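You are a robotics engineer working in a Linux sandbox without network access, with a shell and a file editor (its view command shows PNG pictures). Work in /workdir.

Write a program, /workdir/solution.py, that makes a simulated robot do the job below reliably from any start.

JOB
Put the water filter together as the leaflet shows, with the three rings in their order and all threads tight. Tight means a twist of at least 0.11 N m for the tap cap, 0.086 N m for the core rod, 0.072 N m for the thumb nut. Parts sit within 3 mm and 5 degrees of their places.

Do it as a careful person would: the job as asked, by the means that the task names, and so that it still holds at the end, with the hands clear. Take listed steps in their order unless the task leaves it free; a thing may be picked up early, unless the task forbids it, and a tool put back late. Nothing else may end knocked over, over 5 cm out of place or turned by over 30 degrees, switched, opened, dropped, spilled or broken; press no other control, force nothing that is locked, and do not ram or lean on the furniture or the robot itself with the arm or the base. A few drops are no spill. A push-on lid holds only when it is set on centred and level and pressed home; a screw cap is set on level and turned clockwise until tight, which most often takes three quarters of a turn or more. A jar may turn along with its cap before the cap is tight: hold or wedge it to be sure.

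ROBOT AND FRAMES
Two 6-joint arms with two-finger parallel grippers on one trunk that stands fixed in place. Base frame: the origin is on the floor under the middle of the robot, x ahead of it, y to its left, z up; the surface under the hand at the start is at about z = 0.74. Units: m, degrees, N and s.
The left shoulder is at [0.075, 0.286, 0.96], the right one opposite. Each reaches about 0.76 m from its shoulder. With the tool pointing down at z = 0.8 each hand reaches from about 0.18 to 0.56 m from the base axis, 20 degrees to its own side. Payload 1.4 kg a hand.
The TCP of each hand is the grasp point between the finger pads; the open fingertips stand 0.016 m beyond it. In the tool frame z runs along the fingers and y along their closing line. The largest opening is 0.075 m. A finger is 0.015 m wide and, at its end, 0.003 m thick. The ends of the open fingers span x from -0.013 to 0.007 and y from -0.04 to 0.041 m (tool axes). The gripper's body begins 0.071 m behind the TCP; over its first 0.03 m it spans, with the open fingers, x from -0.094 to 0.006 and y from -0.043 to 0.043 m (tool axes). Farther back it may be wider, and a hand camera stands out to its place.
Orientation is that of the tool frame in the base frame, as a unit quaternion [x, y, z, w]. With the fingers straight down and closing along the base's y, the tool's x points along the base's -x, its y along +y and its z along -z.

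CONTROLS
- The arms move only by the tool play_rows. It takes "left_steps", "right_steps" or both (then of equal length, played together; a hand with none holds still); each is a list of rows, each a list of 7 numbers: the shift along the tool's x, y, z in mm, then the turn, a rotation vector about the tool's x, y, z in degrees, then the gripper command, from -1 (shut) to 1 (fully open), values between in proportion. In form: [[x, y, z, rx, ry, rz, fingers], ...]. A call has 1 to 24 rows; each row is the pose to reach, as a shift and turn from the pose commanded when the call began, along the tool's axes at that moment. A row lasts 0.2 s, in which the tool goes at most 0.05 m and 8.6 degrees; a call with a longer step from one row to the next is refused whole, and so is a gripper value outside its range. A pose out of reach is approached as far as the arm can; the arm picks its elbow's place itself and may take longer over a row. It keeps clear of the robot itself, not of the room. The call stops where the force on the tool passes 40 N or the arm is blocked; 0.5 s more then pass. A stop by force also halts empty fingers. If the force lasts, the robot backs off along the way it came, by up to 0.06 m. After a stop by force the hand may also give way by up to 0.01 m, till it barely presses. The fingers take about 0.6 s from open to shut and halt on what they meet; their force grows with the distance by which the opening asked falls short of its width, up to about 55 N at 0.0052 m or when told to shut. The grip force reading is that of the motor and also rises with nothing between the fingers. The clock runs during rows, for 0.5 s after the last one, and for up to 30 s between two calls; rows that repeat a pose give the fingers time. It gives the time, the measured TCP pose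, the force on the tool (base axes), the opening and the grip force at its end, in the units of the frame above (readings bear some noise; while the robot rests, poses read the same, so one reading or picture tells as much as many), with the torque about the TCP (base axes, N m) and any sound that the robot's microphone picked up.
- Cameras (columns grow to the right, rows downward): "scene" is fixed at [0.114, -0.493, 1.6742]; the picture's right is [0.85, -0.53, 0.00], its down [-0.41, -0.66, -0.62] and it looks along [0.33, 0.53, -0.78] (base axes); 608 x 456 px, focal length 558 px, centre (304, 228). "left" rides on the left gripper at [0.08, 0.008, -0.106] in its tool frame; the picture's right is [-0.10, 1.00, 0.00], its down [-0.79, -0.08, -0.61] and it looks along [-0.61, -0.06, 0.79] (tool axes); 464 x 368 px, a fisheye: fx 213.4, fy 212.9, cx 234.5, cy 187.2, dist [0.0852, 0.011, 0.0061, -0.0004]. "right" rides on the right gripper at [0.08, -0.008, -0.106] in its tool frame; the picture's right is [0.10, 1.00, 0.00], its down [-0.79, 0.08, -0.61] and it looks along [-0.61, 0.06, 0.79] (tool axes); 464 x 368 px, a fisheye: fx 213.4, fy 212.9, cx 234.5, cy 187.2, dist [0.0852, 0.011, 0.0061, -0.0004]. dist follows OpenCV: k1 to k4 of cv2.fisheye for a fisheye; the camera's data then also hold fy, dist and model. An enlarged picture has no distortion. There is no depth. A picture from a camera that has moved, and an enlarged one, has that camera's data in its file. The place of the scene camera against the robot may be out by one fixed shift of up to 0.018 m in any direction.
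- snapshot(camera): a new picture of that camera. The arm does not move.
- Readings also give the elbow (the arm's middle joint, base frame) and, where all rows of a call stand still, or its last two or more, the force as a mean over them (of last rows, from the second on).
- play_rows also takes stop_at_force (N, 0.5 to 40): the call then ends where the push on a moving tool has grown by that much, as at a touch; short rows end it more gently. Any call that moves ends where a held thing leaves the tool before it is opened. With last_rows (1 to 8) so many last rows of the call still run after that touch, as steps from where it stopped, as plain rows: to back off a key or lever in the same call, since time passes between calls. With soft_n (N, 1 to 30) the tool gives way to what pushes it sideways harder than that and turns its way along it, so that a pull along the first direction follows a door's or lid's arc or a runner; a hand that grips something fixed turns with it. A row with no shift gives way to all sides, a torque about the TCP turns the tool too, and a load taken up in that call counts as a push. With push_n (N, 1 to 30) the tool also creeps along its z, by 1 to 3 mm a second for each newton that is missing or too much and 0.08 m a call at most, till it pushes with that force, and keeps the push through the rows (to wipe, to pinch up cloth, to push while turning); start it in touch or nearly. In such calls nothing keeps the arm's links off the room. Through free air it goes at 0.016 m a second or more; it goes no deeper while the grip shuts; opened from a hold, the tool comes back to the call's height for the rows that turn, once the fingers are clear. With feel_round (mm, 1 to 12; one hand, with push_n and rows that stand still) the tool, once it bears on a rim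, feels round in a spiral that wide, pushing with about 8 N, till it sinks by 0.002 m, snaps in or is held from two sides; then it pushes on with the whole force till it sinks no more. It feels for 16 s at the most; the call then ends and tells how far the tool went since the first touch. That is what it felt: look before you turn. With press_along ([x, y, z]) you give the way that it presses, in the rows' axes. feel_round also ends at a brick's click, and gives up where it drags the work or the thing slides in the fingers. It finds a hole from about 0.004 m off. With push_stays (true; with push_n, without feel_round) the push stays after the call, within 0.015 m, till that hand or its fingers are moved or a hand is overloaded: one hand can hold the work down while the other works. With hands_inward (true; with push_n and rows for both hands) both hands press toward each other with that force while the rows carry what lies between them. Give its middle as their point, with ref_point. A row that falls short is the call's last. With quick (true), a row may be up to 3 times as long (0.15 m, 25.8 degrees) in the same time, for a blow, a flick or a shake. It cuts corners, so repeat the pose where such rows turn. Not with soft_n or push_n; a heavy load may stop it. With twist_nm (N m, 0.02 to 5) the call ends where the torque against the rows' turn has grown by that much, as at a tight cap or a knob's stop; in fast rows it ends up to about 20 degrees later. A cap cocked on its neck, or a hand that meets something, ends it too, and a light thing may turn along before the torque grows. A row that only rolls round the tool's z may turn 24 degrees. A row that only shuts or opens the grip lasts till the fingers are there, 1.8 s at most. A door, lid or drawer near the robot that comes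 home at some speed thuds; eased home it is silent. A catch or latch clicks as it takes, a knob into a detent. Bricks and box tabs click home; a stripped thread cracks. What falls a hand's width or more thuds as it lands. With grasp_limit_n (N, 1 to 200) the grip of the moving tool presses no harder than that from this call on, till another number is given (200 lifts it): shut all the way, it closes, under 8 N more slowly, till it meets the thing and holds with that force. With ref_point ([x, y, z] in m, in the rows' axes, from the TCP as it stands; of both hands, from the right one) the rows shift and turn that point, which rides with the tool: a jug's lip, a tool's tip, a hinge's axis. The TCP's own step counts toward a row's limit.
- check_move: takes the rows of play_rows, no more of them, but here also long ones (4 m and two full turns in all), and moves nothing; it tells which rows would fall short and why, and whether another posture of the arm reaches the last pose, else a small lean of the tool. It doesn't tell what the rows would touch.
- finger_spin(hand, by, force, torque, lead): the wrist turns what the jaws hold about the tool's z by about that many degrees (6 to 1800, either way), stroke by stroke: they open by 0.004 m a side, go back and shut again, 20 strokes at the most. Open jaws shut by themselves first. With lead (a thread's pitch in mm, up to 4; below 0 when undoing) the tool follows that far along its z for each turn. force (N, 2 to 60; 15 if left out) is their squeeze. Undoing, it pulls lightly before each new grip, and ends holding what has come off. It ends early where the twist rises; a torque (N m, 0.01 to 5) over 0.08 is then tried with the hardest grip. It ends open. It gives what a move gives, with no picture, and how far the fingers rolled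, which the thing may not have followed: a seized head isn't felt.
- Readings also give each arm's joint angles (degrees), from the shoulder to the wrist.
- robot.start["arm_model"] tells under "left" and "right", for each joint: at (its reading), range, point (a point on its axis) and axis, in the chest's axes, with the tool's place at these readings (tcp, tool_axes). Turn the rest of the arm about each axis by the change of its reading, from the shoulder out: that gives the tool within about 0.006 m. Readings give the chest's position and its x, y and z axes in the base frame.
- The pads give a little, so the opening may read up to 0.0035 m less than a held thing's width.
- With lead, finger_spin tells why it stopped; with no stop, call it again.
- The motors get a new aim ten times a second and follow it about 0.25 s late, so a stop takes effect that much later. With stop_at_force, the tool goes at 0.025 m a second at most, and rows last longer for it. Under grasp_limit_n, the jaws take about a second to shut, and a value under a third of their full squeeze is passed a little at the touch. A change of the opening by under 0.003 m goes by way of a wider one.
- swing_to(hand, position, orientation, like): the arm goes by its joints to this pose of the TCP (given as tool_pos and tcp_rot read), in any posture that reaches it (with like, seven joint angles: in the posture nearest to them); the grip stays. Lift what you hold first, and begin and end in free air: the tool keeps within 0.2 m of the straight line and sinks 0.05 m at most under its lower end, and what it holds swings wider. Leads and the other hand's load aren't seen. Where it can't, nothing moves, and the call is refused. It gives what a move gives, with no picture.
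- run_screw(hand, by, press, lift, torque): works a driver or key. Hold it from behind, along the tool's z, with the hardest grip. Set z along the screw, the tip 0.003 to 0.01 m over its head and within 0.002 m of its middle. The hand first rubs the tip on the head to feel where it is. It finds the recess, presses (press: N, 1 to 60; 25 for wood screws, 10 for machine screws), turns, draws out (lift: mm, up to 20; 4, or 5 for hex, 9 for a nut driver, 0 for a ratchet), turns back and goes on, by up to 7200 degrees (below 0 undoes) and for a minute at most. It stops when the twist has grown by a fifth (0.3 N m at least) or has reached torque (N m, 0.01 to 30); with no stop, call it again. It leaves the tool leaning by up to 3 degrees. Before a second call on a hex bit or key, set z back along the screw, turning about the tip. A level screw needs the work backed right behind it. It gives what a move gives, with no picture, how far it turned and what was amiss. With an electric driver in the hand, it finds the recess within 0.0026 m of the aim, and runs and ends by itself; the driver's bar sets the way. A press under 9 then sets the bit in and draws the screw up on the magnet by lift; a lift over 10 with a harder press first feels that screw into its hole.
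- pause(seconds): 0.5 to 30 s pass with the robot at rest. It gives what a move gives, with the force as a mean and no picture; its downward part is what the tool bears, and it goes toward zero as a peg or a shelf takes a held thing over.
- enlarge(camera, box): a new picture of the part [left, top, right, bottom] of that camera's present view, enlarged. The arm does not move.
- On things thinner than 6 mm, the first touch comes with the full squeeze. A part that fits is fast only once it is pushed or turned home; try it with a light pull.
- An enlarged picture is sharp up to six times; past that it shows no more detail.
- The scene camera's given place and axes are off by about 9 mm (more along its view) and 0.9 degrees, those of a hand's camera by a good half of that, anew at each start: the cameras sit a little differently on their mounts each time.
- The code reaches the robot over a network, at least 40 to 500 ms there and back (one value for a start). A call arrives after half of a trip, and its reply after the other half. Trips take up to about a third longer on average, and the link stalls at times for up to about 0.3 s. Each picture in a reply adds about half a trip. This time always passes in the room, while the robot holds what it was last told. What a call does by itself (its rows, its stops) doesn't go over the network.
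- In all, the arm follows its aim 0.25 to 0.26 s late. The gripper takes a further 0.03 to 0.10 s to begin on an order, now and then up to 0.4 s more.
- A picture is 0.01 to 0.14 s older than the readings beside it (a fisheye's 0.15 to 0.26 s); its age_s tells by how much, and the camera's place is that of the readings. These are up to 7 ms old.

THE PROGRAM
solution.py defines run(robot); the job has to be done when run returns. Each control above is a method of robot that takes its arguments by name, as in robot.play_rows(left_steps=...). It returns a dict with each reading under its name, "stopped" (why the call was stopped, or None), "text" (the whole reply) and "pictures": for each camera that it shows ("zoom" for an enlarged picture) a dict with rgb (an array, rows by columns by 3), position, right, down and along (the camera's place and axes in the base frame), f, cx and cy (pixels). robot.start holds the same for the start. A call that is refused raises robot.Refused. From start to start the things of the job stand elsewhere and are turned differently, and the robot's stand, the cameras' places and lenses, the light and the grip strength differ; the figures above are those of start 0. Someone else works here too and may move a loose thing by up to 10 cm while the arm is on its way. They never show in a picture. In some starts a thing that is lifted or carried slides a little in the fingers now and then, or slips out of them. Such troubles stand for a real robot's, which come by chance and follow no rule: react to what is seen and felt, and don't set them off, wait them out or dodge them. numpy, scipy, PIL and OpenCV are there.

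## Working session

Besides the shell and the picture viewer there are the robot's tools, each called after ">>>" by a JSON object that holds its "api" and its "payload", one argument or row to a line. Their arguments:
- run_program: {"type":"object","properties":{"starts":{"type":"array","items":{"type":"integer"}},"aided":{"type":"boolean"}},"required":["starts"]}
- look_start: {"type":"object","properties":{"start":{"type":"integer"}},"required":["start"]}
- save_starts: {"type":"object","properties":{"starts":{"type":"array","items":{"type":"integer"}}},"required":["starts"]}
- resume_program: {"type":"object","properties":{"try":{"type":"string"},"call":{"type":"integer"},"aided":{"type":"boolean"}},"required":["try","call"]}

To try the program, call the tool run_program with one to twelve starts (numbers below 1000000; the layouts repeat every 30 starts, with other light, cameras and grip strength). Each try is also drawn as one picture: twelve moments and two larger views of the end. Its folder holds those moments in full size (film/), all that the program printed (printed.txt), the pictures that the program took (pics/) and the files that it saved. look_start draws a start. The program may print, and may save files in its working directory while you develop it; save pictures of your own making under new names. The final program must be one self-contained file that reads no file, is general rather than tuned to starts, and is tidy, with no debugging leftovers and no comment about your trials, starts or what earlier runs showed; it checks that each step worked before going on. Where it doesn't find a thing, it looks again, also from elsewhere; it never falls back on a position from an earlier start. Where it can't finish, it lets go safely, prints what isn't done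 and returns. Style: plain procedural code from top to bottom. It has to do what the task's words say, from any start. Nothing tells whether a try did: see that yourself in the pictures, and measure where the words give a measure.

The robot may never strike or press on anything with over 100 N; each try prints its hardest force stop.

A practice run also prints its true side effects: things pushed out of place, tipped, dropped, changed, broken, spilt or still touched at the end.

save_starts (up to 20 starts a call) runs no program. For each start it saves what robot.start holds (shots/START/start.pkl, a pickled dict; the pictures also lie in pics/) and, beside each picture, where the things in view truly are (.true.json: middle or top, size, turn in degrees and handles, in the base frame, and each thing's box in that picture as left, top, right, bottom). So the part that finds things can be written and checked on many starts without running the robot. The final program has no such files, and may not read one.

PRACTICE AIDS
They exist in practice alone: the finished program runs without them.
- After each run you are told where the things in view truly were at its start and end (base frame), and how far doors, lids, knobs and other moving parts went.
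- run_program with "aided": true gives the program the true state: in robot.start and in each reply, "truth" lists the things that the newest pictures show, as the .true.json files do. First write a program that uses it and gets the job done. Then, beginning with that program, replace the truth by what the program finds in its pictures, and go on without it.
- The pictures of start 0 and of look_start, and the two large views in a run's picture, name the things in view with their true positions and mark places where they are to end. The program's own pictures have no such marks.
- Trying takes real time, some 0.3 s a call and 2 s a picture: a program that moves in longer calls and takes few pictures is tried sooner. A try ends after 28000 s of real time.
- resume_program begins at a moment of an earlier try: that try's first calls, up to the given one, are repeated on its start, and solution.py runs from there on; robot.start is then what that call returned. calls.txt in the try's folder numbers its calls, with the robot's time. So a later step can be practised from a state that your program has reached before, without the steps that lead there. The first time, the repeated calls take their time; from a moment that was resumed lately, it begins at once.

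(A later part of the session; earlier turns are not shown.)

```bash
cd /workdir && cat prog/30_vision.py prog/40_find.py
```

```text
# ---------------------------------------------------------------- pictures and models

def as_view(picture):
    axes = Rotation.from_matrix(np.array([picture["right"], picture["down"], picture["along"]]).T).as_matrix()
    return {"rgb": np.ascontiguousarray(picture["rgb"]), "pose": pose(axes, 1000 * np.array(picture["position"])),
            "f": np.array([picture["f"], picture.get("fy", picture["f"])]),
            "c": np.array([picture["cx"], picture["cy"]]) - 0.5,
            "dist": picture["dist"] if picture.get("model") == "fisheye" else None,
            "mask": np.zeros(picture["rgb"].shape[:2], np.uint8)}


def project(view, points):
    v = (points - view["pose"][:3, 3]) @ view["pose"][:3, :3]
    if view["dist"] is None:
        return v[..., :2] / np.maximum(v[..., 2:], 1) * view["f"] + view["c"]
    side = np.hypot(v[..., 0], v[..., 1]) + 1e-9
    angle = np.arctan2(side, v[..., 2])
    bent = np.where(angle < 1.5, angle * np.polyval([*view["dist"][::-1], 1], angle ** 2), 3)
    return v[..., :2] * (bent / side)[..., None] * view["f"] + view["c"]


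def sample(image, uv):
    flat = np.asarray(uv, np.float32).reshape(len(uv), -1, 2)
    out = cv2.remap(image, flat, None, cv2.INTER_LINEAR, borderMode=cv2.BORDER_REPLICATE)
    return out.reshape(uv.shape[:-1] + image.shape[2:])


def shown(view, uv):
    """Which pixels lie in the picture and are not behind the hand."""
    inside = np.all((uv > 3) & (uv < np.array(view["mask"].shape[::-1]) - 4), axis=-1)
    return inside & (sample(view["mask"], uv) == 0)


def model_of(name):
    """A model is a list of round pieces with their offsets, or else an array of edge points and their tangents."""
    model = [(name, 0 * X)] + PIECES.get(name, [])
    for part in job["fitted"] if name == "tank" else ():
        model += [(piece, at + seat_of(part)) for piece, at in model_of(part)]
    return model


def seat_of(name):
    """Where a part belongs, in the tank's frame."""
    return TAP * (name in ON_TAP) + PART[name]["seat"] * Z


def corners(model, count=8):
    around = about(Z, np.arange(count) * 360 / count)[:, :3, 0]
    return np.vstack([at + r * around + z * Z for name, at in model for r, z in SECTION[name]])


def extent(model):
    """Middle and radius of a ball around the model."""
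    points = model[0] if isinstance(model, np.ndarray) else corners(model)
    middle = (points.min(0) + points.max(0)) / 2
    return middle, np.linalg.norm(points - middle, axis=1).max()


def hidden(model, points, eye):
    """Which points the model's opaque pieces hide from the eye, all in the model's frame."""
    out = np.zeros(len(points), bool)
    rays = unit(eye - points)
    for name, at in model:
        s = np.array(SECTION[name], float)
        off = np.cross(points - at - s[:, 1].max() / 2 * Z, rays)
        near = ~out & (np.linalg.norm(off, axis=1) < np.hypot(s[:, 0].max(), s[:, 1].max() / 2))
        if name in CLEAR or not near.any():
            continue
        r0, z0, dr, dz = s[:-1, 0], s[:-1, 1], np.diff(s[:, 0]), np.diff(s[:, 1])
        x, d, flat = points[near] - at, rays[near], dz == 0
        xx, xd, dd = ((a[:, :2] * b[:, :2]).sum(1)[:, None] for a, b in ((x, x), (x, d), (d, d)))
        with np.errstate(all="ignore"):
            t = (z0[flat] - x[:, 2:]) / d[:, 2:]
            along = (np.sqrt(xx + 2 * t * xd + t * t * dd) - r0[flat]) / dr[flat]
            hit = ((t > 0.15) & (along > 0) & (along < 1)).any(1)
            k = dr[~flat] / dz[~flat]
            r = r0[~flat] + k * (x[:, 2:] - z0[~flat])
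            a, b, c = dd - (k * d[:, 2:]) ** 2, xd - r * k * d[:, 2:], xx - r * r
            root = np.sqrt(b * b - a * c)
            for t in ((-b - root) / a, (-b + root) / a):
                along = (x[:, 2:] + t * d[:, 2:] - z0[~flat]) / dz[~flat]
                hit |= ((t > 0.15) & (along >= 0) & (along <= 1)).any(1)
        out[near] = hit
    return out


def covered(view, points, covers):
    """Which points lie behind other things, given as (model, pose)."""
    out = np.zeros(len(points), bool)
    for model, T in covers:
        out |= hidden(model, apply(inverse(T), points), apply(inverse(T), place(view["pose"])))
    return out


def outline(model, eye, angle):
    """Points and tangents of the edges that the eye sees, that many radians apart."""
    if isinstance(model, np.ndarray):
        return model
    points, tangents = [], []
    for name, at in model:
        s, e = SECTION[name], eye - at
        step = angle * np.linalg.norm(e - s[-2][1] * Z)
        for r, z in dict.fromkeys(s):
            if r > 0:
                a = np.linspace(0, 2 * np.pi, max(8, int(2 * np.pi * r / step)), endpoint=False)
                points.append(np.c_[r * np.cos(a), r * np.sin(a), 0 * a + z] + at)
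                tangents.append(np.c_[-np.sin(a), np.cos(a), 0 * a])
        for (r0, z0), (r1, z1) in zip(s, s[1:]):
            graze = (r0 + (r1 - r0) * (e[2] - z0) / max(z1 - z0, 1e-6)) / (np.hypot(e[0], e[1]) + 1e-9)
            for side in (-1, 1) if z1 - z0 > step and abs(graze) < 1 else ():
                a = np.arctan2(e[1], e[0]) + side * np.arccos(graze)
                low, high = (np.array([r * np.cos(a), r * np.sin(a), z]) for r, z in ((r0, z0), (r1, z1)))
                n = max(1, int(np.linalg.norm(np.cross(high - low, unit(e - low))) / step))
                points.append(np.linspace(low, high, 2 * n + 1)[1::2] + at)
                tangents.append(np.tile(unit(high - low), (n, 1)))
    points, tangents = np.vstack(points), np.vstack(tangents)
    seen = ~hidden(model, points, eye)
    return points[seen], tangents[seen]


def model_edges(view, model, T, covers=(), spacing=5.0):
    """The model's visible edge points, with their pixels and their normals in the picture."""
    points, tangents = outline(model, apply(inverse(T), place(view["pose"])), spacing / view["f"][0])
    uv = project(view, apply(T, points))
    normals = unit(project(view, apply(T, points + 0.05 * tangents)) - uv)[:, ::-1] * [1, -1]
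    keep = shown(view, uv) & ~covered(view, apply(T, points), covers) if len(uv) else []
    return points[keep], uv[keep], normals[keep]


def edges_near(view, uv, normals, reach):
    """Offsets and strengths of the picture's edges along each normal."""
    if "soft" not in view:
        view["soft"] = cv2.GaussianBlur(view["rgb"].astype(np.float32), (0, 0), 0.8)
    offsets = np.arange(-reach - 2, reach + 3.0)
    line = uv[:, None] + offsets[:, None] * normals[:, None]
    side = (normals[:, ::-1] * [1, -1])[:, None]
    colour = sum(sample(view["soft"], line + k * side) for k in (-1.5, 0, 1.5)) / 3
    slope = np.linalg.norm(colour[:, 2:] - colour[:, :-2], axis=2) / 2
    a, b, c = slope[:, :-2], slope[:, 1:-1], slope[:, 2:]
    peak = (b > a) & (b >= c) & (b > 1.5) & (b > 0.3 * cv2.dilate(slope, np.ones((1, 9)))[:, 1:-1])
    where = offsets[2:-2] + np.where(peak, 0.5 * (a - c) / np.minimum(a - 2 * b + c, -1e-6), 0)
    return where, np.where(peak, b * b / (b * b + 36), 0)


def fit(views, model, T, loose, widths=(5, 3, 2, 1.2, 0.8), covers=()):
    """The pose at which the model's edges lie on those of the pictures, the share that do, and its covariance.

    loose tells how well the pose was known: in mm, in degrees of lean and in degrees about the model's axis."""
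    start, axis = T, np.outer(T[:3, 2], T[:3, 2])
    known = np.eye(6) / loose[0] ** 2
    known[3:, 3:] = (np.eye(3) - axis) / loose[1] ** 2 + axis / loose[2] ** 2
    for width in widths:
        found = []
        for view in views:
            points, uv, normals = model_edges(view, model, T, covers, 6 if view["dist"] is None else 2.5)
            if len(points) > 5:
                found.append((view, points, uv, normals, *edges_near(view, uv, normals, int(3 * width + 2))))
        if not found:
            return T, 0.0, inverse(known)
        for _ in range(3):
            H, b, hits = known.copy(), known @ np.r_[place(start) - place(T), turn_of(start @ inverse(T))], []
            for view, points, uv, normals, where, strength in found:
                world = apply(T, points)
                along = (project(view, world + 0.01 * np.eye(4, 3)[:, None]) * normals).sum(2)
                slope = 100 * (along[:3] - along[3]).T
                J = np.c_[slope, np.radians(np.cross(world - place(T), slope))]
                miss = where - (along[3] - (uv * normals).sum(1))[:, None]
                like = strength * np.exp(-0.5 * (miss / width) ** 2)
                total = like.sum(1)
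                weight = total / (total + 0.25) / (width + 0.5) ** 2
                H += J.T @ (J * weight[:, None])
                b += J.T @ (weight * (like * miss).sum(1) / (total + 1e-9))
                hits.append(like.max(1))
            step = np.linalg.solve(H, b)
            T = pose((turn(step[3:]) @ T)[:3, :3], place(T) + step[:3])
    return T, np.concatenate(hits).mean(), inverse(H)


def edge_field(rgb, valid):
    """Edge strength and direction as two images, such that edges along a given line give a positive sum."""
    soft = cv2.GaussianBlur(rgb.astype(np.float32), (0, 0), 0.8)
    gx, gy = (cv2.Sobel(soft, cv2.CV_32F, a, 1 - a) / 8 for a in (1, 0))
    xx, yy, xy = (np.einsum("ijk,ijk->ij", a, b) for a, b in ((gx, gx), (gy, gy), (gx, gy)))
    gain = valid / (xx + yy + 30 + 0.5 * cv2.dilate(xx + yy, np.ones((3, 3))))
    return [cv2.GaussianBlur((g * gain).astype(np.float32), (0, 0), 1.0) for g in (xx - yy, 2 * xy)]


def edge_match(field, uv, normals):
    """For each pixel, how well edges at these offsets from it and with these normals agree with the field."""
    half, score = int(np.abs(uv).max()) + 1, 0
    for image, share in zip(field, (normals[:, 0] ** 2 - normals[:, 1] ** 2, 2 * normals[:, 0] * normals[:, 1])):
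        stamp = np.zeros((2 * half + 1, 2 * half + 1), np.float32)
        np.add.at(stamp, tuple(np.rint(uv + half).astype(int).T[::-1]), share / len(uv))
        score = score + cv2.filter2D(image, -1, stamp, borderType=cv2.BORDER_CONSTANT)
    return score


def search(view, model, T, reach, depths=(0,), covers=()):
    """The pose, within reach across the line of sight, at which the model's outline matches best."""
    middle, radius = extent(model)
    eye, half = place(view["pose"]), 1.15 * radius + reach
    sight = apply(T, middle) - eye
    far, size = np.linalg.norm(sight), int(min(300, 90 * half / radius))
    across = unit(np.cross(view["pose"][:3, 1], sight))
    f, c = size / 2 / half * far, size // 2
    aimed = {"pose": pose(np.c_[across, np.cross(sight / far, across), sight / far], eye), "f": np.array([f, f]),
             "c": c, "dist": None, "mask": np.zeros((size, size), np.uint8)}
    u, v = np.meshgrid((np.arange(size) - c) / f, (np.arange(size) - c) / f)
    uv = project(view, apply(aimed["pose"], far * np.dstack([u, v, np.ones_like(u)])))
    smooth = cv2.GaussianBlur(view["rgb"], (0, 0), max(0.3, 0.4 * view["f"][0] / f))
    field, best = edge_field(sample(smooth, uv), shown(view, uv)), (0, T)
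    for depth in depths:
        moved = shift(depth * sight / far) @ T
        _, uv, normals = model_edges(aimed, model, moved, covers, 1.5)
        if len(uv):
            score = edge_match(field, uv - c, normals) * (np.hypot(u, v) * far <= reach)
            k = score.argmax()
            if score.flat[k] > best[0]:
                best = score.flat[k], shift(aimed["pose"][:3, :2] @ [u.flat[k], v.flat[k]] * (far + depth)) @ moved
    return best[1]


def search_table(view, model, T, reach, spins, covers=()):
    """The pose, slid over the table within reach and turned by one of these angles, that matches best."""
    field, best = edge_field(view["rgb"], view["mask"] == 0), (0, T)
    steps = np.linspace(-reach, reach, 2 * int(3 * reach ** 0.5) + 1)
    moves = np.stack(np.meshgrid(steps, steps, 0), -1).reshape(-1, 3)
    for turned in T @ about(Z, spins):
        points, _, n = model_edges(view, model, turned, covers, 4)
        if len(points) > 5:
            uv = project(view, apply(turned, points) + moves[:, None])
            straight, slanted = (sample(image, uv) * shown(view, uv) for image in field)
            score = (straight * (n[:, 0] ** 2 - n[:, 1] ** 2) + 2 * slanted * n[:, 0] * n[:, 1]).mean(1)
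            if score.max() > best[0]:
                best = score.max(), shift(moves[score.argmax()]) @ turned
    return best[1]


# ---------------------------------------------------------------- finding things

def likeness(rgb, ranges):
    hsv = cv2.cvtColor(rgb.astype(np.float32) / 255, cv2.COLOR_RGB2HSV)
    out = 1
    for k, ((low, high), soft) in enumerate(zip(ranges, (5, 0.1, 0.12))):
        off = np.abs((hsv[..., k] - (low + high) / 2 + 180) % 360 - 180) - (high - low) / 2
        out = out * np.clip(1 - off / soft, 0, 1)
    return out


def colour_share(view, name, T, covers=()):
    """How much of the part's visible surface has its colour, and how many square pixels of it are in view."""
    s, around = np.array(SECTION[name], float), about(Z, np.arange(0, 360, 15))[:, :3, 0]
    points, areas = [], []
    for (r0, z0), (r1, z1) in zip(s, s[1:]):
        for r, z in np.linspace((r0, z0), (r1, z1), 7)[1::2]:
            points.append(r * around + z * Z)
            areas.append(((z1 - z0) * around - (r1 - r0) * Z) * r * np.radians(15) / 3)
    points, eye = np.vstack(points), apply(inverse(T), place(view["pose"]))
    size = (np.vstack(areas) * unit(eye - points)).sum(1) * view["f"][0] ** 2 / ((eye - points) ** 2).sum(1)
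    uv = project(view, apply(T, points))
    size = np.maximum(size, 0) * shown(view, uv) * ~covered(view, apply(T, points), [(model_of(name), T), *covers])
    like = likeness(sample(view["rgb"], uv[None]), COLOUR[PART[name]["colour"]])[0]
    return like @ size / (size.sum() + 1e-9), size.sum()


def table_grid(cell):
    x, y = np.meshgrid(*(np.arange(low, high, cell, np.float32) for low, high in FIELD.T))
    return np.dstack([x, y, 0 * x + TABLE + 2])


def rim_match(view, grid, name, r, z):
    """For each cell of the grid, how well the picture shows this rim of the part standing there, and how much."""
    cell, uv = grid[0, 1, 0] - grid[0, 0, 0], project(view, grid + z * Z)
    rgb, valid = sample(view["rgb"], uv), shown(view, uv)
    field = edge_field(rgb, valid)
    if name in SLIM:
        n = unit(np.cross(grid - place(view["pose"]), Z))[..., :2]
        upright = np.maximum(field[0] * (n[..., 0] ** 2 - n[..., 1] ** 2) + 2 * field[1] * n[..., 0] * n[..., 1], 0)
        cells, blue = (grid - grid[0, 0])[..., :2] / cell, cv2.blur(rgb[..., 2] * np.float32(SLIM[name]), (3, 3))
        beside = np.maximum(*(sample(blue, cells + side * n * (r + 5) / cell) for side in (-1, 1)))
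        edges = np.sqrt(np.multiply(*(sample(upright, cells + side * n * r / cell) for side in (-1, 1))))
        edges *= np.clip((blue - beside + 5) / 25, 0, 1)
    else:
        ring = about(Z, np.arange(0, 360, 3))[:, :2, 0]
        edges = edge_match(field, ring * r / cell, ring)
    tint = likeness(rgb, COLOUR[PART[name]["colour"]]) if z < 70 else 1
    away = np.hypot(*np.mgrid[-int(r / cell):int(r / cell) + 1, -int(r / cell):int(r / cell) + 1]) * cell
    band = ((away < r - 1) & (away > r - 7)).astype(np.float32)
    tinted, share = (cv2.filter2D(image.astype(np.float32), -1, band / band.sum()) for image in (tint * valid, valid))
    return np.maximum(edges * tinted, 0) / np.maximum(share, 0.5) ** 2, share


def spots(views, name, count):
    """The places on the table where the part's rims and colour show best in all the pictures together."""
    rims = PART[name]["rims"]
    grid = table_grid(max(2.0, rims[0][0] ** 0.5 / 2))
    total, seen = np.zeros((2,) + grid.shape[:2])
    for view in views:
        coarse = grid[::8, ::8]
        rows, columns = np.nonzero(shown(view, project(view, coarse))
                                   & (np.linalg.norm(coarse - place(view["pose"]), axis=2) < 600))
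        if len(rows) > 8:
            cut = np.s_[8 * rows.min():8 * rows.max() + 8, 8 * columns.min():8 * columns.max() + 8]
            scores, shares = zip(*(rim_match(view, grid[cut], name, r, z) for r, z in rims))
            weight = (np.min(shares, 0) * 400 / np.linalg.norm(grid[cut] - place(view["pose"]), axis=2)) ** 2
            total[cut] += weight * np.prod(np.add(scores, 0.01), 0) ** (0.5 / len(rims))
            seen[cut] += weight
    score, found = total / (seen + 0.5), []
    for _ in range(count):
        best = grid.reshape(-1, 3)[score.argmax()]
        found.append(shift(best))
        score[np.linalg.norm(grid - best, axis=2) < rims[0][0] + 10] = 0
    return found


def tap_way(views, T):
    """The tank's pose, turned so that its tap lies where the pictures show it."""
    angles, score = np.arange(0, 360, 2), 0
    points, tangents = outline([("tap", TAP)], TAP + 1000 * Z, 0.003)
    for view in views:
        poses = shift(place(T)) @ about(Z, angles)
        uv, ahead = (project(view, np.array([apply(P, p) for P in poses])) for p in (points, points + tangents))
        t = unit(ahead - uv)
        straight, slanted = (sample(f, uv) for f in edge_field(view["rgb"], view["mask"] == 0))
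        edges = straight * (t[..., 1] ** 2 - t[..., 0] ** 2) - 2 * slanted * t[..., 0] * t[..., 1]
        pipe = project(view, np.array([apply(P, np.linspace(75 * X, TAP, 8) + 55 * Z) for P in poses]))
        white = likeness(sample(view["rgb"], pipe), COLOUR["white"]).mean(1)
        score = score + (edges * shown(view, uv)).mean(1) * white
    return shift(place(T)) @ about(Z, angles[np.argmax(score)])


def candidates(views, name, loose, count):
    """Poses at which the part may stand, the likeliest first, each with how well it fits."""
    found = []
    for T in spots(views, name, count):
        T, score, _ = fit(views, model_of(name), tap_way(views, T) if name == "tank" else T, loose, (2, 1.4, 1, 0.7))
        share, size = np.array([colour_share(view, name, T) for view in views]).T
        found.append((score * (share @ size) / (size.sum() + 5), T))
    return sorted(found, key=lambda c: -c[0])


def note_sighting(view, name, T, cov):
    """Keep a sighting of a part that stands on the table, for the calibration."""
    thing = things.setdefault(name, {"pose": T, "state": "loose"})
    if thing.get("mark") is None:
        thing["mark"] = len(job["marks"])
        job["marks"].append(np.r_[place(T)[:2], TABLE if name == "tank" else TABLE + 2])
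        job["levels"].append((job["marks"][-1][2], 0.3 if name == "tank" else 2.0))
    sight = place(T) - place(view["pose"])
    cov = cov[:5, :5] + np.diag([2e-6 * sight @ sight] * 3 + [0.2] * 2)
    cov[:3, :3] += 5e-5 * np.outer(sight, sight)
    job["sightings"].append({"hand": view["hand"], "q": view["q"], "mark": thing["mark"],
                             "seen": inverse(view["pose"]) @ T, "weight": inverse(np.linalg.cholesky(cov))})


def calibrate(scales=(4, 3)):
    """Find the arms' errors and the parts' places that agree best with all sightings; stray ones count little."""
    usual = np.r_[0, 0, 0, 0, -1, np.zeros(10)]
    spread = np.r_[12, 6, 5, 0.4, 0.6, 0.2, 0.5, 0.8, 0.8, 2, 2, 3, 0.4, 0.4, 0.3]
    levels = np.array(job["levels"])
    x = np.r_[arms["left"]["error"], arms["right"]["error"], np.ravel(job["marks"])]
    known = np.r_[spread, spread, np.c_[np.full((len(levels), 2), 300), levels[:, 1]].ravel()] ** -2.0
    prior = np.r_[usual, usual, np.c_[np.array(job["marks"])[:, :2], levels[:, 0]].ravel()]
    for scale in scales:
        H, b = np.diag(known), known * (prior - x)
        for first, hand in zip((0, 15), HANDS):
            own = [s for s in job["sightings"] if s["hand"] == hand]
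            if not own:
                continue
            q, mark, seen, weight = (np.array([s[key] for s in own]) for key in ("q", "mark", "seen", "weight"))
            T = camera_at(hand, q, (x[first:first + 15] + 1e-3 * np.eye(16, 15))[:, None]) @ seen
            columns = 30 + 3 * mark[:, None] + np.arange(3)
            miss = np.einsum("nij,knj->nik", weight, np.dstack([place(T) - x[columns], turn_to_upright(T)]))
            J = np.zeros((len(own), 5, len(x)))
            J[..., first:first + 15] = 1e3 * (miss[..., :15] - miss[..., 15:])
            np.put_along_axis(J, columns[:, None].repeat(5, 1), -weight[..., :3], 2)
            trust = (1 + (miss[..., 15] ** 2).sum(1) / scale ** 2)[:, None] ** -0.5
            J = (J * trust[..., None]).reshape(-1, len(x))
            H, b = H + J.T @ J, b - J.T @ (miss[..., 15] * trust).ravel()
        x = x + np.linalg.solve(H, b)
    arms["left"]["error"], arms["right"]["error"], job["marks"] = x[:15], x[15:30], list(x[30:].reshape(-1, 3))
    for thing in things.values():
        if thing.get("mark") is not None:
            thing["pose"] = shift(job["marks"][thing["mark"]]) @ about(Z, heading(thing["pose"][:3, 0]))


def turn_to_upright(T):
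    """How far the pose leans, as turns about x and y."""
    return np.degrees(np.cross(Z, T[..., :3, 2])[..., :2])


def forget_sightings():
    job.update(sightings=[], marks=[], levels=[])
    things.clear()


def others(*names):
    """Models and poses of all things but these and those in a hand."""
    return [(model_of(name), thing["pose"]) for name, thing in things.items()
            if name not in names and (thing["state"] == "loose" or thing["state"] == "lost" and name == "tank")]


def note_all(views):
    """Sight every loose part in each picture, and calibrate the arms by that."""
    for view in views:
        for name, thing in things.items():
            if thing["state"] == "loose" and lean(thing["pose"]) < 10:
                T, score, cov = fit([view], model_of(name), thing["pose"], (15, 5, 3), (2, 1.2, 0.7), others(name))
                share, size = colour_share(view, name, T, others(name))
                if score * share > 0.25 and size > 25:
                    note_sighting(view, name, T, cov)
    calibrate((10, 5, 3))
    for view in views:
        view["pose"] = camera_at(view["hand"], view["q"])


def assign(views, names, least=0.3):
    """Give each of these parts its best place in the pictures, and no place to two parts."""
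    found = [(score, name, T) for name in names for score, T in candidates(views, name, (2, 0.3, 3), 16 if name in SLIM else 5)]
    for score, name, T in sorted(found, key=lambda c: -c[0]):
        taken = any(np.linalg.norm((place(T) - place(thing["pose"]))[:2]) < radius(name) + radius(other) - 5
                    for other, thing in things.items() if thing["state"] == "loose")
        log("   candidate", name, round(score, 2), place(T), "taken" * taken, "had" * (name in things)) if score > (0.35 if taken else 0.2) else 0  #DEV
        if things.get(name, {}).get("state", "lost") == "lost" and score > least and not taken:
            things[name] = {"pose": shift(place(T)) @ about(Z, heading(T[:3, 0])), "state": "loose"}


def radius(name):
    return max(r for r, _ in SECTION[name])


def map_table(views):
    """Calibrate the arms roughly by the most striking parts, then find all parts and calibrate by them."""
    forget_sightings()
    for name in ("deck", "gasket", "red ring", "yellow ring", "black ring", "plate", "cap", "sleeve", "lid", "tank"):
        found = [(view, *candidates([view], name, (15, 3, 3), 3)[0]) for view in views]
        found = [(view, T) for view, score, T in found if score > 0.3]
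        for view, T in found:
            if sum(np.linalg.norm(place(T) - place(other)) < 70 for _, other in found) > len(found) / 2:
                note_sighting(view, name, *fit([view], model_of(name), T, (15, 5, 3), (0.7,))[::2])
    if len(things) < 4:
        raise RuntimeError("the parts are not in sight")
    calibrate((100, 50, 25, 12, 6, 4, 3))
    for view in views:
        view["pose"] = camera_at(view["hand"], view["q"])
    forget_sightings()
    assign(views, PART)
    note_all(views)


def map_ground(views):
    """For each cell of the table, how far it is from where bare table ends; below zero on a tray or the like."""
    grid, votes, seen = table_grid(4), 0, 0
    for view in views:
        uv = project(view, grid)
        blocked = np.zeros_like(view["mask"])
        for model, T in others():
            fill_hull(blocked, project(view, apply(T, corners(model, 16))))
        weight = shown(view, uv) & (sample(cv2.dilate(blocked, np.ones((5, 5))), uv) == 0)
        weight = weight * (400 / np.linalg.norm(grid - place(view["pose"]), axis=2)) ** 2
        votes, seen = votes + weight * likeness(sample(view["rgb"], uv), COLOUR["wood"]), seen + weight
    wood = cv2.medianBlur((votes > 0.5 * seen).astype(np.uint8), 3)
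    known = cv2.erode((seen > 0).astype(np.uint8), np.ones((3, 3)))
    ends = [np.rot90(carried_on(np.rot90(wood, k), np.rot90(known, k)), -k) for k in range(4)]
    bare = cv2.medianBlur(ends[0] & ends[2] | ends[1] & ends[3], 5)
    job["ground"] = 4 * (cv2.distanceTransform(bare, cv2.DIST_L2, 5) - cv2.distanceTransform(1 - bare, cv2.DIST_L2, 5))


def carried_on(image, known):
    """The image with each unknown cell filled from the nearest known one above it."""
    return np.take_along_axis(image, np.maximum.accumulate(np.arange(len(known))[:, None] * known), 0)


def ground(points):
    return sample(job["ground"], (points[..., :2] - FIELD[0]) / 4)


def fill_hull(image, uv):
    cv2.fillConvexPoly(image, cv2.convexHull(np.clip(uv, -3000, 3000).astype(np.int32)), 1)


def hand_mask(view, gap):
    """The pixels that the hand's own fingers and body cover."""
    mask, own = np.zeros_like(view["mask"]), dict(view, pose=arms[view["hand"]]["mount"])
    root, knee, end, front, back, far = FINGER
    pads = [[knee, knee * [1, 0, 1], end, front, back, far], [root, root * [1, 0, 1], knee, knee * [1, 0, 1], far, [-94, 0, -62]]]
    solids = [(np.array(pad) + gap / 2 * Y) * [1, side, 1] for pad in pads for side in (-1, 1)]
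    solids.append(np.array([[x, y, z] for x in (-94, 8) for y in (-48, 48) for z in (-70, -170)]))
    for solid in solids:
        fill_hull(mask, project(own, (solid[:, None] + solid).reshape(-1, 3) / 2))
    return cv2.dilate(mask, np.ones((3, 3)), iterations=int(view["f"][0] / 130) + 1)
```

```bash
cd /workdir && cat prog/70_handle.py prog/60_survey.py prog/90_dev.py; cat tools/sub.py; cat tools/dev.py
```

```text
# ---------------------------------------------------------------- choosing grips

def grip(name, pitch, side=1):
    """The tool's pose on a part, in the part's frame. The upper tank is taken by its wall, on either side."""
    at = side * 63.8 * (name == "upper tank") * Y + PART[name]["tips"] * Z
    return shift(at) @ about(Y, 180 - pitch) @ shift(-TIP)


def height(name):
    return corners(model_of(name))[:, 2].max()


def hover(name):
    """How far the hand rises from a part to be clear above it."""
    return max(35, height(name) - PART[name]["tips"] + 15)


def merit(hand, poses, rise, gap, obstacles, margin=1):
    """How good each tool pose is, from there up by rise: 2 at best, below 0 where it is out of reach or collides."""
    q = joints_for(hand, np.array([shift(z * Z) @ poses for z in (0, rise / 2, rise)]))
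    room = joint_room(q).min(0)
    clear = np.full(room.shape, -10.0)
    if (room > 2).any():
        clear[room > 2] = clearance(hand, q[:, room > 2], gap, obstacles, home(other_hand(hand))).min(0)
    wrist = (q[0, ..., 4] / 90) ** 2 + (q[0, ..., 5] / 120) ** 2
    value = np.minimum(room / 15, 1) * 0.6 + np.minimum(clear / 8, 1) + 0.4 - 0.2 * wrist
    return np.where((room > 2) & (clear > margin), value, -10)


def blind(hand, poses, target, obstacles):
    """For each tool pose, whether something stands between its camera and the target."""
    line = np.linspace(place(poses @ arms[hand]["mount"]), target, 12)
    gaps = [gap_to_body(hand, line - place(arms[hand]["base"]))] + [gap_to(*thing, line, 0) for thing in obstacles]
    return np.min(gaps, (0, 1)) < 8


def shunned(poses, step):
    """For each tool pose, how much it is like those with which this step has failed."""
    return sum(0.6 * (poses[..., :3, 1] @ across) ** 4 for failed, across in job["misses"] if failed == step)


def pick_merit(hand, name, T, grips, gap):
    """The merit of each grip, from each side, on a part that stands there.

    The camera should see the part, and the fingers should keep off the trays' rims."""
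    poses = T @ about(Z, YAWS) @ grips[:, None]
    value = merit(hand, poses, hover(name), gap, others(name) + [(model_of(name), T)] * (name == "tank"))
    if PART[name]["tips"] < 12 and T[2, 3] < TABLE + 15:
        tips = np.array([place(poses @ shift(TIP + [x, y, 0])) for x in (-8, 8) for y in (-gap / 2 - 2, gap / 2 + 2)])
        from_rim = (ground(tips) + 2) * np.sign(ground(place(T)[None]))
        value -= np.clip(12 - from_rim.min(0), 0, 20) / 8
    value -= 0.8 * blind(hand, shift(hover(name) * Z) @ poses, apply(T, height(name) / 2 * Z), others(name))
    return value - shunned(poses, "take " + name)


def swing_room(hand, name, grips):
    """For each grip and side, how far the hand can turn round the part on its thread: clockwise and back."""
    poses = shift(apply(things["tank"]["pose"], seat_of(name) + 3 * Z)) @ about(Z, YAWS) @ grips[:, None]
    free = merit(hand, poses, 4, PART[name]["width"] + 12, others(name), margin=6.5) > 0
    return np.array([np.cumprod([np.roll(free, way * k, 1) for k in range(1, 19)], 0).sum(0) for way in (1, -1)]) * 10


def fit_merit(hand, name, grips):
    """The merit of each grip, from each side, for putting the part in its place on the tank.

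    A thread needs room to turn, and the camera must not look at the tap through the tank."""
    part, tank = PART[name], things["tank"]["pose"]
    poses = shift(apply(tank, seat_of(name))) @ about(Z, YAWS) @ grips[:, None]
    rise = max(part["meets"][0] + 14 - part["seat"], hover(name))
    value = merit(hand, shift(6 * Z) @ poses, rise - 6, part["width"] + 12, others(name))
    if name in ON_TAP:
        value -= 2 * blind(hand, poses, apply(tank, seat_of(name)), [(PIECES["tank"][:1], tank)])
    if name in THREAD:
        value -= np.interp(swing_room(hand, name, grips).min(0), [0, 50, 90], [2.2, 0.5, 0])
    return value


def choose_grip(name, goal_merit):
    """The merit, hand, opening and grip that are best both for taking the part and for where it is to go."""
    best = (-np.inf,)
    for hand in HANDS:
        for side in (-1, 1) if name == "upper tank" else (1,):
            grips = grip(name, PITCHES, side)
            ahead = goal_merit(hand, name, grips).max(1) - ((PITCHES - 21) / 35) ** 2
            for spare in (11, 19):
                gap = PART[name]["width"] + spare
                T = shift(place(things[name]["pose"]))
                value = pick_merit(hand, name, T, grips, gap) + ahead[:, None] + spare / 50
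                i, k = np.unravel_index(value.argmax(), value.shape)
                if value[i, k] > best[0]:
                    best = value[i, k], hand, gap, about(Z, YAWS[k]) @ grips[i]
                    note = (PITCHES[i], YAWS[k], side, ahead[i])  #DEV
    log("  grip", name, *best[:3], "pitch, yaw, side, ahead", *note)  #DEV
    return best


# ---------------------------------------------------------------- taking and setting down

def sight(hand, name):
    """Look closely at a loose part; its pose, or None if it is not where it was."""
    thing, model, covers = things[name], model_of(name), others(name)
    view = look(hand, around(name, thing["pose"], 16))
    T = search(view, model, thing["pose"], 12, (-6, 0, 6), covers)
    T, score, cov = fit([view], model, T, (4, 1, 3), covers=covers)
    share, _ = colour_share(view, name, T, covers)
    log("  sight", name, place(T) - place(thing["pose"]), turn_to_upright(T), score, share)  #DEV
    keep("sight " + name, [view], T=T)  #DEV
    if score < 0.35 or share < 0.4 or np.linalg.norm(place(T) - place(thing["pose"])) > 18:
        thing.update(state="lost", mark=None)
        assign([look(hand)], [name], 0.4)
        return None
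    if np.linalg.norm(place(T) - place(thing["pose"])) > 8:
        thing["mark"] = None
    thing.update(state="loose", pose=shift(place(T)) @ about(Z, heading(T[:3, 0])))
    if T[2, 3] < TABLE + 15:
        note_sighting(view, name, T, cov)
        calibrate()
    return camera_at(hand, view["q"]) @ inverse(view["pose"]) @ T


def shut(hand, name, T, held):
    """Close the fingers, with this grip, on the part that stands at T."""
    play(hand, [arms[hand]["aim"]], 0, grasp_limit_n=PART[name].get("force", 24))
    log("  shut", name, arms[hand]["gap"], job["reply"][hand + "_gripper_force"], truly(name))  #DEV
    load = inverse(tool_at(hand)) @ shift(place(T)) @ about(Z, heading(T[:3, 0]))
    load[1, 3] = inverse(held)[1, 3]
    arms[hand]["load"] = (name, load)
    things[name].update(state="held", mark=None)
    if not holds(hand, name):
        raise RuntimeError("the fingers missed the " + name)


def rise(hand, mm):
    T = tool_at(hand)
    slide(hand, between(T, shift(mm * Z) @ T, 14))


def take(name, hand, gap, held):
    """Take hold of a part with this grip."""
    rest(other_hand(hand))
    job["misses"].append(("take " + name, held[:3, 1]))
    travel(hand, shift(place(things[name]["pose"]) + hover(name) * Z) @ held, gap)
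    T = sight(hand, name)
    if T is None:
        raise RuntimeError("the " + name + " is not where it was")
    goal = shift(place(T)) @ held
    creep(hand, shift((height(name) - PART[name]["tips"] + 6) * Z) @ goal, 3.0, 3)
    creep(hand, goal, 1.5, 3)
    if tool_at(hand)[2, 3] > goal[2, 3] + 3.5:
        rise(hand, hover(name))
        raise RuntimeError("the fingers do not get down beside the " + name)
    shut(hand, name, T, held)
    job["misses"].pop()


def unload(hand):
    """Note the held part as standing where it is; the opening that frees it."""
    name, T = arms[hand]["load"][0], held_pose(hand)
    things[name].update(pose=shift(place(T)) @ about(Z, heading(T[:3, 0])), state="loose")
    arms[hand].update(load=None, droop=0)
    return PART[name]["width"] + 12


def let_go(hand):
    """Ease the arm, open the fingers and lift them clear."""
    name = arms[hand]["load"][0]
    play(hand, [arms[hand]["q"]] * 3, [0, 0, unload(hand)])
    rise(hand, hover(name))


def lift_clear(hand):
    """Lift the held part straight up off the table, or off the tank."""
    name, at = arms[hand]["load"][0], place(held_pose(hand))
    on_tank = np.linalg.norm((at - apply(things["tank"]["pose"], seat_of(name)))[:2]) < 20
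    short = TABLE + (PART[name]["meets"][0] + 14 if on_tank else 28) - at[2]
    if short > 2:
        rise(hand, short)


def held_pose(hand):
    return tool_at(hand) @ arms[hand]["load"][1]


def carry_tank(site):
    """Lift the tank a little by its column and set it down at the site."""
    T, best = things["tank"]["pose"], (0,)
    spin = heading(site[:3, 0]) - heading(T[:3, 0])
    for hand in HANDS:
        grips = grip("tank", PITCHES)
        here = pick_merit(hand, "tank", shift(place(T)), grips, 34)
        there = pick_merit(hand, "tank", shift(place(site)) @ about(Z, spin), grips, 34)
        i, k = np.unravel_index((here + there).argmax(), here.shape)
        if here[i, k] + there[i, k] > best[0]:
            best = here[i, k] + there[i, k], hand, 34, about(Z, YAWS[k]) @ grips[i]
            log("  tank grip", *best[:3], PITCHES[i], YAWS[k])  #DEV
    if best[0] <= 0:
        raise RuntimeError("the tank is out of reach")
    hand = best[1]
    take("tank", *best[1:])
    start, end, up = tool_at(hand), site @ inverse(arms[hand]["load"][1]), shift(12 * Z)
    slide(hand, between(start, up @ start, 3.1), press=-TANK_WEIGHT * np.linspace(0.25, 1, 4))
    log("  lifted", place(tool_at(hand)) - place(start), truly("tank"))  #DEV
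    slide(hand, between(up @ start, up @ end, 14, 6), press=-TANK_WEIGHT)
    log("  over", place(tool_at(hand)) - place(end), truly("tank"))  #DEV
    slide(hand, between(up @ end, end, 1.6), press=TANK_WEIGHT * np.linspace(-1, 0.2, 8))
    log("  down", place(tool_at(hand)) - place(end), truly("tank"))  #DEV
    let_go(hand)
    things["tank"]["pose"] = on_table(things["tank"]["pose"])
    stand_back(hand)
    see_tank([look(hand)])


def free_spot(name, hand, keep_out):
    """The handiest place on bare table for this hand to set a part down."""
    grid = table_grid(10)
    room = ground(grid) + 15
    for model, T in others(name) + keep_out:
        for piece, at in model:
            tall = max(z for _, z in SECTION[piece])
            room = np.minimum(room, np.linalg.norm((grid - apply(T, at))[..., :2], axis=2) - radius(piece) - tall / 3)
    reach = np.linalg.norm((grid - place(arms[hand]["base"]))[..., :2], axis=2)
    cost = (np.linalg.norm(grid - place(things[name]["pose"]), axis=2) / 4 + np.maximum(np.abs(reach - 370) - 70, 0)
            + 3 * np.maximum(280 - grid[..., 0], 0) + np.interp(room - radius(name), [-100, 35, 90], [3000, 50, 0]))
    return shift([*grid.reshape(-1, 3)[cost.argmin(), :2], TABLE])


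def set_down(hand, name, spot):
    """Stand the held part on the table."""
    held, gap = upright_hold(hand, spot), PART[name]["width"] + 14
    lift_clear(hand)
    goal = spot @ about(Z, YAWS[pick_merit(hand, name, spot, held[None], gap)[0].argmax()]) @ held
    travel(hand, shift(22 * Z) @ goal)
    creep(hand, shift(10 * Z) @ goal, 3, 1)
    slide(hand, between(shift(10 * Z) @ goal, shift(-3 * Z) @ goal, 4))
    let_go(hand)
    if sight(hand, name) is None:
        raise RuntimeError("the " + name + " does not stand where it was set down")


def empty(hand):
    """Stand what the hand holds on the table, or leave it on its thread."""
    if arms[hand]["load"]:
        name = arms[hand]["load"][0]
        if name == "tank":
            rise(hand, TABLE - held_pose(hand)[2, 3])
        if name == "tank" or job["turned"] or not holds(hand, name):
            let_go(hand)
        else:
            set_down(hand, name, free_spot(name, hand, []))


def park(name, keep_out):
    """Move a part to a free place that is easy to reach."""
    places = {hand: free_spot(name, hand, keep_out) for hand in HANDS}
    gap = PART[name]["width"] + 14
    favour = {"left": 0, "right": 0.3}
    value, hand, *how = choose_grip(name, lambda h, _, grips: pick_merit(h, name, places[h], grips, gap) + favour[h])
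    if value < 0:
        raise RuntimeError("the " + name + " is out of reach")
    log("  park", name, hand, place(places[hand]))  #DEV
    take(name, hand, *how)
    set_down(hand, name, places[hand])


def tank_way(site):
    """The room that the tank needs on its way to the site."""
    return [(model_of("tank"), T) for T in between(things["tank"]["pose"], site, 15, 8)]


def in_the_way(site):
    """The loose parts that have to make room before the tank can go to the site."""
    found = []
    for name, thing in things.items():
        spare = [np.linalg.norm((place(thing["pose"]) - apply(T, at))[:2]) - radius(piece) - radius(name)
                 for model, T in tank_way(site) for piece, at in model]
        if name != "tank" and (min(spare) < 18 or spare[-1] < 35):
            found.append(name)
    return found


def choose_site():
    """Where the tank is best worked on: on bare table near both arms, with its tap to the right."""
    grid = table_grid(10)
    left, right = (np.linalg.norm((grid - place(arms[hand]["base"]))[..., :2], axis=2) for hand in HANDS)
    cost = (np.maximum(np.maximum(left, right), 420) + 2 * np.maximum(385 - grid[..., 0], 0)
            + 5 * np.maximum(370 - right, 0) + 3 * np.maximum(100 - ground(grid), 0)
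            + 20 * np.maximum(85 - ground(grid), 0)).ravel()
    sites = []
    for k in np.argsort(cost)[:30]:
        at = np.r_[grid.reshape(-1, 3)[k, :2], TABLE]
        site = shift(at) @ about(Z, -100)
        sites.append((cost[k] + 25 * len(in_the_way(site)), site))
    return min(sites, key=lambda pair: pair[0])[1]


def hemmed_in(site):
    """The loose parts that would be hard to take and fit with the tank at the site."""
    start, things["tank"]["pose"] = things["tank"]["pose"], site
    found = []
    for name in list(PART)[1:]:
        near = np.linalg.norm(place(things[name]["pose"]) - place(site)) < 200
        if (near or name in ON_TAP) and choose_grip(name, fit_merit)[0] < 3:
            found.append(name)
        job["fitted"].append(name)
    things["tank"]["pose"], job["fitted"] = start, []
    return found


def place_tank():
    """Bring the tank to where both hands can reach its top."""
    for hand in HANDS:
        empty(hand)
    site = choose_site()
    log("site", place(site), in_the_way(site))  #DEV
    for name in dict.fromkeys(in_the_way(site) + hemmed_in(site)):
        park(name, tank_way(site))
    if len(between(things["tank"]["pose"], site, 20, 8)) > 1:
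        carry_tank(site)


def stance(hand, x, y, z, yaw, pitch):
    """A tool pose for the right hand, or its mirror image for the left; pitch leans the fingers outward."""
    side = 1 if hand == "right" else -1
    return shift([x, side * y, TABLE + z]) @ about(Z, side * yaw) @ about(Y, 180 - pitch)


def home(hand):
    return stance(hand, *VIEWPOINTS[-1])


def rest(hand):
    """Take this hand out of the other one's way."""
    if np.linalg.norm(place(tool_at(hand)) - place(home(hand))) > 40:
        travel(hand, home(hand))


def set_up(robot):
    job.clear()
    job.update(robot=robot, fitted=[], turned=0, misses=[])
    forget_sightings()
    chest = pose(np.array(robot.start["chest axes"]).T, 1000 * np.array(robot.start["chest position"]))
    for hand, side in zip(HANDS, (1, -1)):
        lens = as_view(robot.start["pictures"][hand])
        mount = inverse(read_pose(robot.start, hand)) @ lens["pose"]
        arms[hand] = {"base": chest @ shift([60, 300 * side, 0]), "error": np.zeros(15), "lens": lens,
                      "given mount": mount, "mount": mount, "balance": np.eye(3), "opening": WIDE_OPEN,
                      "load": None, "droop": 0, "rounds": 0}
    note_reply(robot.start)
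    for arm in arms.values():
        arm.update(aim=arm["q"], trail=arm["q"])


def look_round(hand):
    """Pictures of the table from all this hand's viewpoints, each time round from a little elsewhere."""
    arm, views = arms[hand], []
    aside = np.sin(arm["rounds"] * np.array([4, 2, 0, 1, 0])) * [20, 50, 0, -30, 0]
    arm["rounds"] += 1
    for viewpoint in VIEWPOINTS + aside:
        T = stance(hand, *viewpoint)
        if clearance(hand, joints_for(hand, T), WIDE_OPEN, others(), tool_at(other_hand(hand)), arm["load"]) > 10:
            travel(hand, T, None if arm["load"] else WIDE_OPEN)
            views += [look(hand), look(hand, box=(132, 20, 332, 220))]
    return views


def survey():
    """Look over the table with both hands."""
    views = []
    first, second = sorted(HANDS, key=lambda hand: abs(tool_at(hand)[1, 3]))
    rest(second)
    for hand in (first, second):
        for viewpoint in VIEWPOINTS:
            travel(hand, stance(hand, *viewpoint), WIDE_OPEN)
            if find_fingers(hand):
                break
        else:
            raise RuntimeError("a hand camera does not show its fingers")
        balance_colours(hand)
        views += look_round(hand)
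    keep("survey", views)  #DEV
    map_table(views)
    map_ground(views)
    for name in PART:
        things.setdefault(name, {"pose": np.eye(4), "state": "lost"})


import pickle, sys, time, traceback, base64, zlib
np.set_printoptions(precision=1, suppress=True, linewidth=200)
NM={'tap plunger':'plunger','tap cap':'cap','thumb nut':'nut','core rod':'rod','mineral ring':'red ring','sand ring':'yellow ring','carbon ring':'black ring','gasket':'gasket','end plate':'plate','ceramic sleeve':'sleeve','filter deck':'deck','filter lid':'lid','upper tank':'upper tank','lower tank':'tank'}
DEV={'n':0,'truth':{},'f':None,'t':0,'k':0}
def true_pose(t):
    p=np.array(t['centre'])*1000;p[2]=t['foot_top_z'][0]*1000
    if t['name']=='lower tank':return shift(p)@about(Z,t['yaw']-90)@shift(-23*X)
    return shift(p)
def truly(n):
    t=DEV['truth'].get(n)
    if not t:return ''
    k=DEV['truth']['tank']
    return f"T {place(inverse(true_pose(k))@true_pose(t))-seat_of(n)*[1,1,0]} rel {(t['yaw']-k['yaw'])%360:.0f} tilt {t['tilt']} tank {place(true_pose(k))[:2].round().astype(int)} {k['yaw']:.0f}/{k['tilt']}"
def log(*a):
    print(f"[{DEV['n']} {DEV['t']:.0f}]",*[round(float(x),2) if isinstance(x,(float,np.floating)) else x for x in a],file=DEV['f'],flush=True)
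def state():
    return dict(job={k:v for k,v in job.items() if k!='robot'},arms={h:dict(a,lens=dict(a['lens'],rgb=None)) for h,a in arms.items()},things=things,truth=DEV['truth'],n=DEV['n'])
def keep(tag,views=(),**more):
    pickle.dump(dict(state(),views=[dict({k:x for k,x in v.items() if k not in('soft',)},rgb=cv2.imencode('.png',v['rgb'])[1],mask=cv2.imencode('.png',v['mask'])[1]) for v in views],**more),open(f"k{DEV['n']:04d}_{tag.replace(' ','_')}.pkl",'wb'))
class Spy:
    def __init__(s,r):s.r=r;s.start=r.start;s.Refused=r.Refused;s.see(r.start)
    def see(s,r):
        for t in r.get('truth',[]):
            if t['name'] in NM:DEV['truth'][NM[t['name']]]=t
        DEV['t']=r.get('time',DEV['t'])
    def __getattr__(s,name):
        def f(**kw):
            r=getattr(s.r,name)(**kw);DEV['n']+=1;s.see(r)
            ex=[l for l in r['text'].split('\n') if not l.startswith(('left_','right_','time','chest','taken','left joints','right joints')) and 'times; it' not in l]
            if (ex or r['stopped']) and name!='check_move':log('  ##',name,ex)
            return r
        return f
def run(robot):
    DEV['f']=open('out.txt','w');t0=time.time();robot=Spy(robot)
    try:
        if STATE:
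            st=min(pickle.loads(zlib.decompress(base64.b64decode(STATE))),key=lambda d:sum(np.linalg.norm(np.subtract(d['job']['reply'][h+'_tool_pos'],robot.start[h+'_tool_pos'])) for h in HANDS));job.update(st['job'],robot=robot);arms.update(st['arms']);things.update(st['things']);DEV['n']=st['n'];DEV['truth']={**st['truth'],**DEV['truth']}
        experiment(robot)
    except Exception:
        log(traceback.format_exc());keep('crash')
    log('real',time.time()-t0,'cpu',time.process_time())
def sub(f,*pairs):
    s=open('/workdir/prog/'+f).read()
    for a,b in pairs:
        assert s.count(a)==1,(f,a,s.count(a));s=s.replace(a,b)
    open('/workdir/prog/'+f,'w').write(s)
def redef(f,name,text):
    import re
    s=open('/workdir/prog/'+f).read();a=s.index('def '+name+'(');m=re.search(r'\n\n\n(?=\S)',s[a:]);b=a+m.start() if m else len(s.rstrip('\n'))
    s=s[:a]+text.strip('\n')+s[b:] if text else s[:a]+s[b+3:]
    open('/workdir/prog/'+f,'w').write(s.rstrip('\n')+'\n')
# offline helpers: loads prog/*.py into one namespace
import os
os.environ['OMP_NUM_THREADS']=os.environ['OPENBLAS_NUM_THREADS']='1'
import glob,pickle,json,sys,time
from PIL import Image
for f in sorted(glob.glob('/workdir/prog/[0-8]*.py')):exec(compile(open(f).read(),f,'exec'))
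np.set_printoptions(precision=2,suppress=True,linewidth=200)
def log(*a):print(*a)
def show(*a,**k):pass
NM={'tap plunger':'plunger','tap cap':'cap','thumb nut':'nut','core rod':'rod','mineral ring':'red ring','sand ring':'yellow ring','carbon ring':'black ring','gasket':'gasket','end plate':'plate','ceramic sleeve':'sleeve','filter deck':'deck','filter lid':'lid','upper tank':'upper tank','lower tank':'tank'}
def true_pose(t):
    p=np.array(t['centre'])*1000;p[2]=t['foot_top_z'][0]*1000
    if t['name']=='lower tank':return shift(p)@about(Z,t['yaw']-90)@shift(-23*X)
    return shift(p)
def mont(ims,cols,fn='/workdir/tmp/m.png'):
    h=max(i.shape[0] for i in ims);w=max(i.shape[1] for i in ims);M=np.zeros((h*((len(ims)+cols-1)//cols),w*cols,3),np.uint8)
    for k,i in enumerate(ims):M[k//cols*h:k//cols*h+i.shape[0],k%cols*w:k%cols*w+i.shape[1]]=i
    Image.fromarray(M).save(fn)
def overlay(view,items,sc=1):
    im=cv2.resize(view['rgb'],None,fx=sc,fy=sc,interpolation=cv2.INTER_CUBIC)
    for m,T in items:
        for u in model_edges(view,m,T,spacing=6/sc)[1]:cv2.circle(im,tuple(np.rint(((u+.5)*sc-.5)*16).astype(int)),12,(0,255,0),-1,cv2.LINE_AA,4)
    return im
def load_old(run):
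    L=pickle.load(open(run+'/log.pkl','rb'));fs=[f for f in sorted(glob.glob(run+'/pics/*.png')) if '/000_' not in f]
    T={};out=[];k=0
    for l in L:
        for x in l[2].get('truth',[]):
            if x['name'] in NM:T.setdefault(NM[x['name']],true_pose(x))
        if 'left_tool_pos' in l[2]:last=l[2]
        if l[3]:
            pic=dict(list(l[3].values())[0]);pic['rgb']=np.array(Image.open(fs[k]).convert('RGB'));v=as_view(pic);v.update(tag=l[5],cam=l[1]['camera'],file=fs[k],read=last);out.append(v);k+=1
    return out,T
def restore(fn):
    d=pickle.load(open(sorted(glob.glob(fn))[-1],'rb'))
    for a,k in((job,'job'),(arms,'arms'),(things,'things')):a.clear();a.update(d[k])
    for v in d['views']:
        v['rgb']=cv2.imdecode(v['rgb'],-1);v['mask']=cv2.imdecode(v['mask'],-1)
    return d
```

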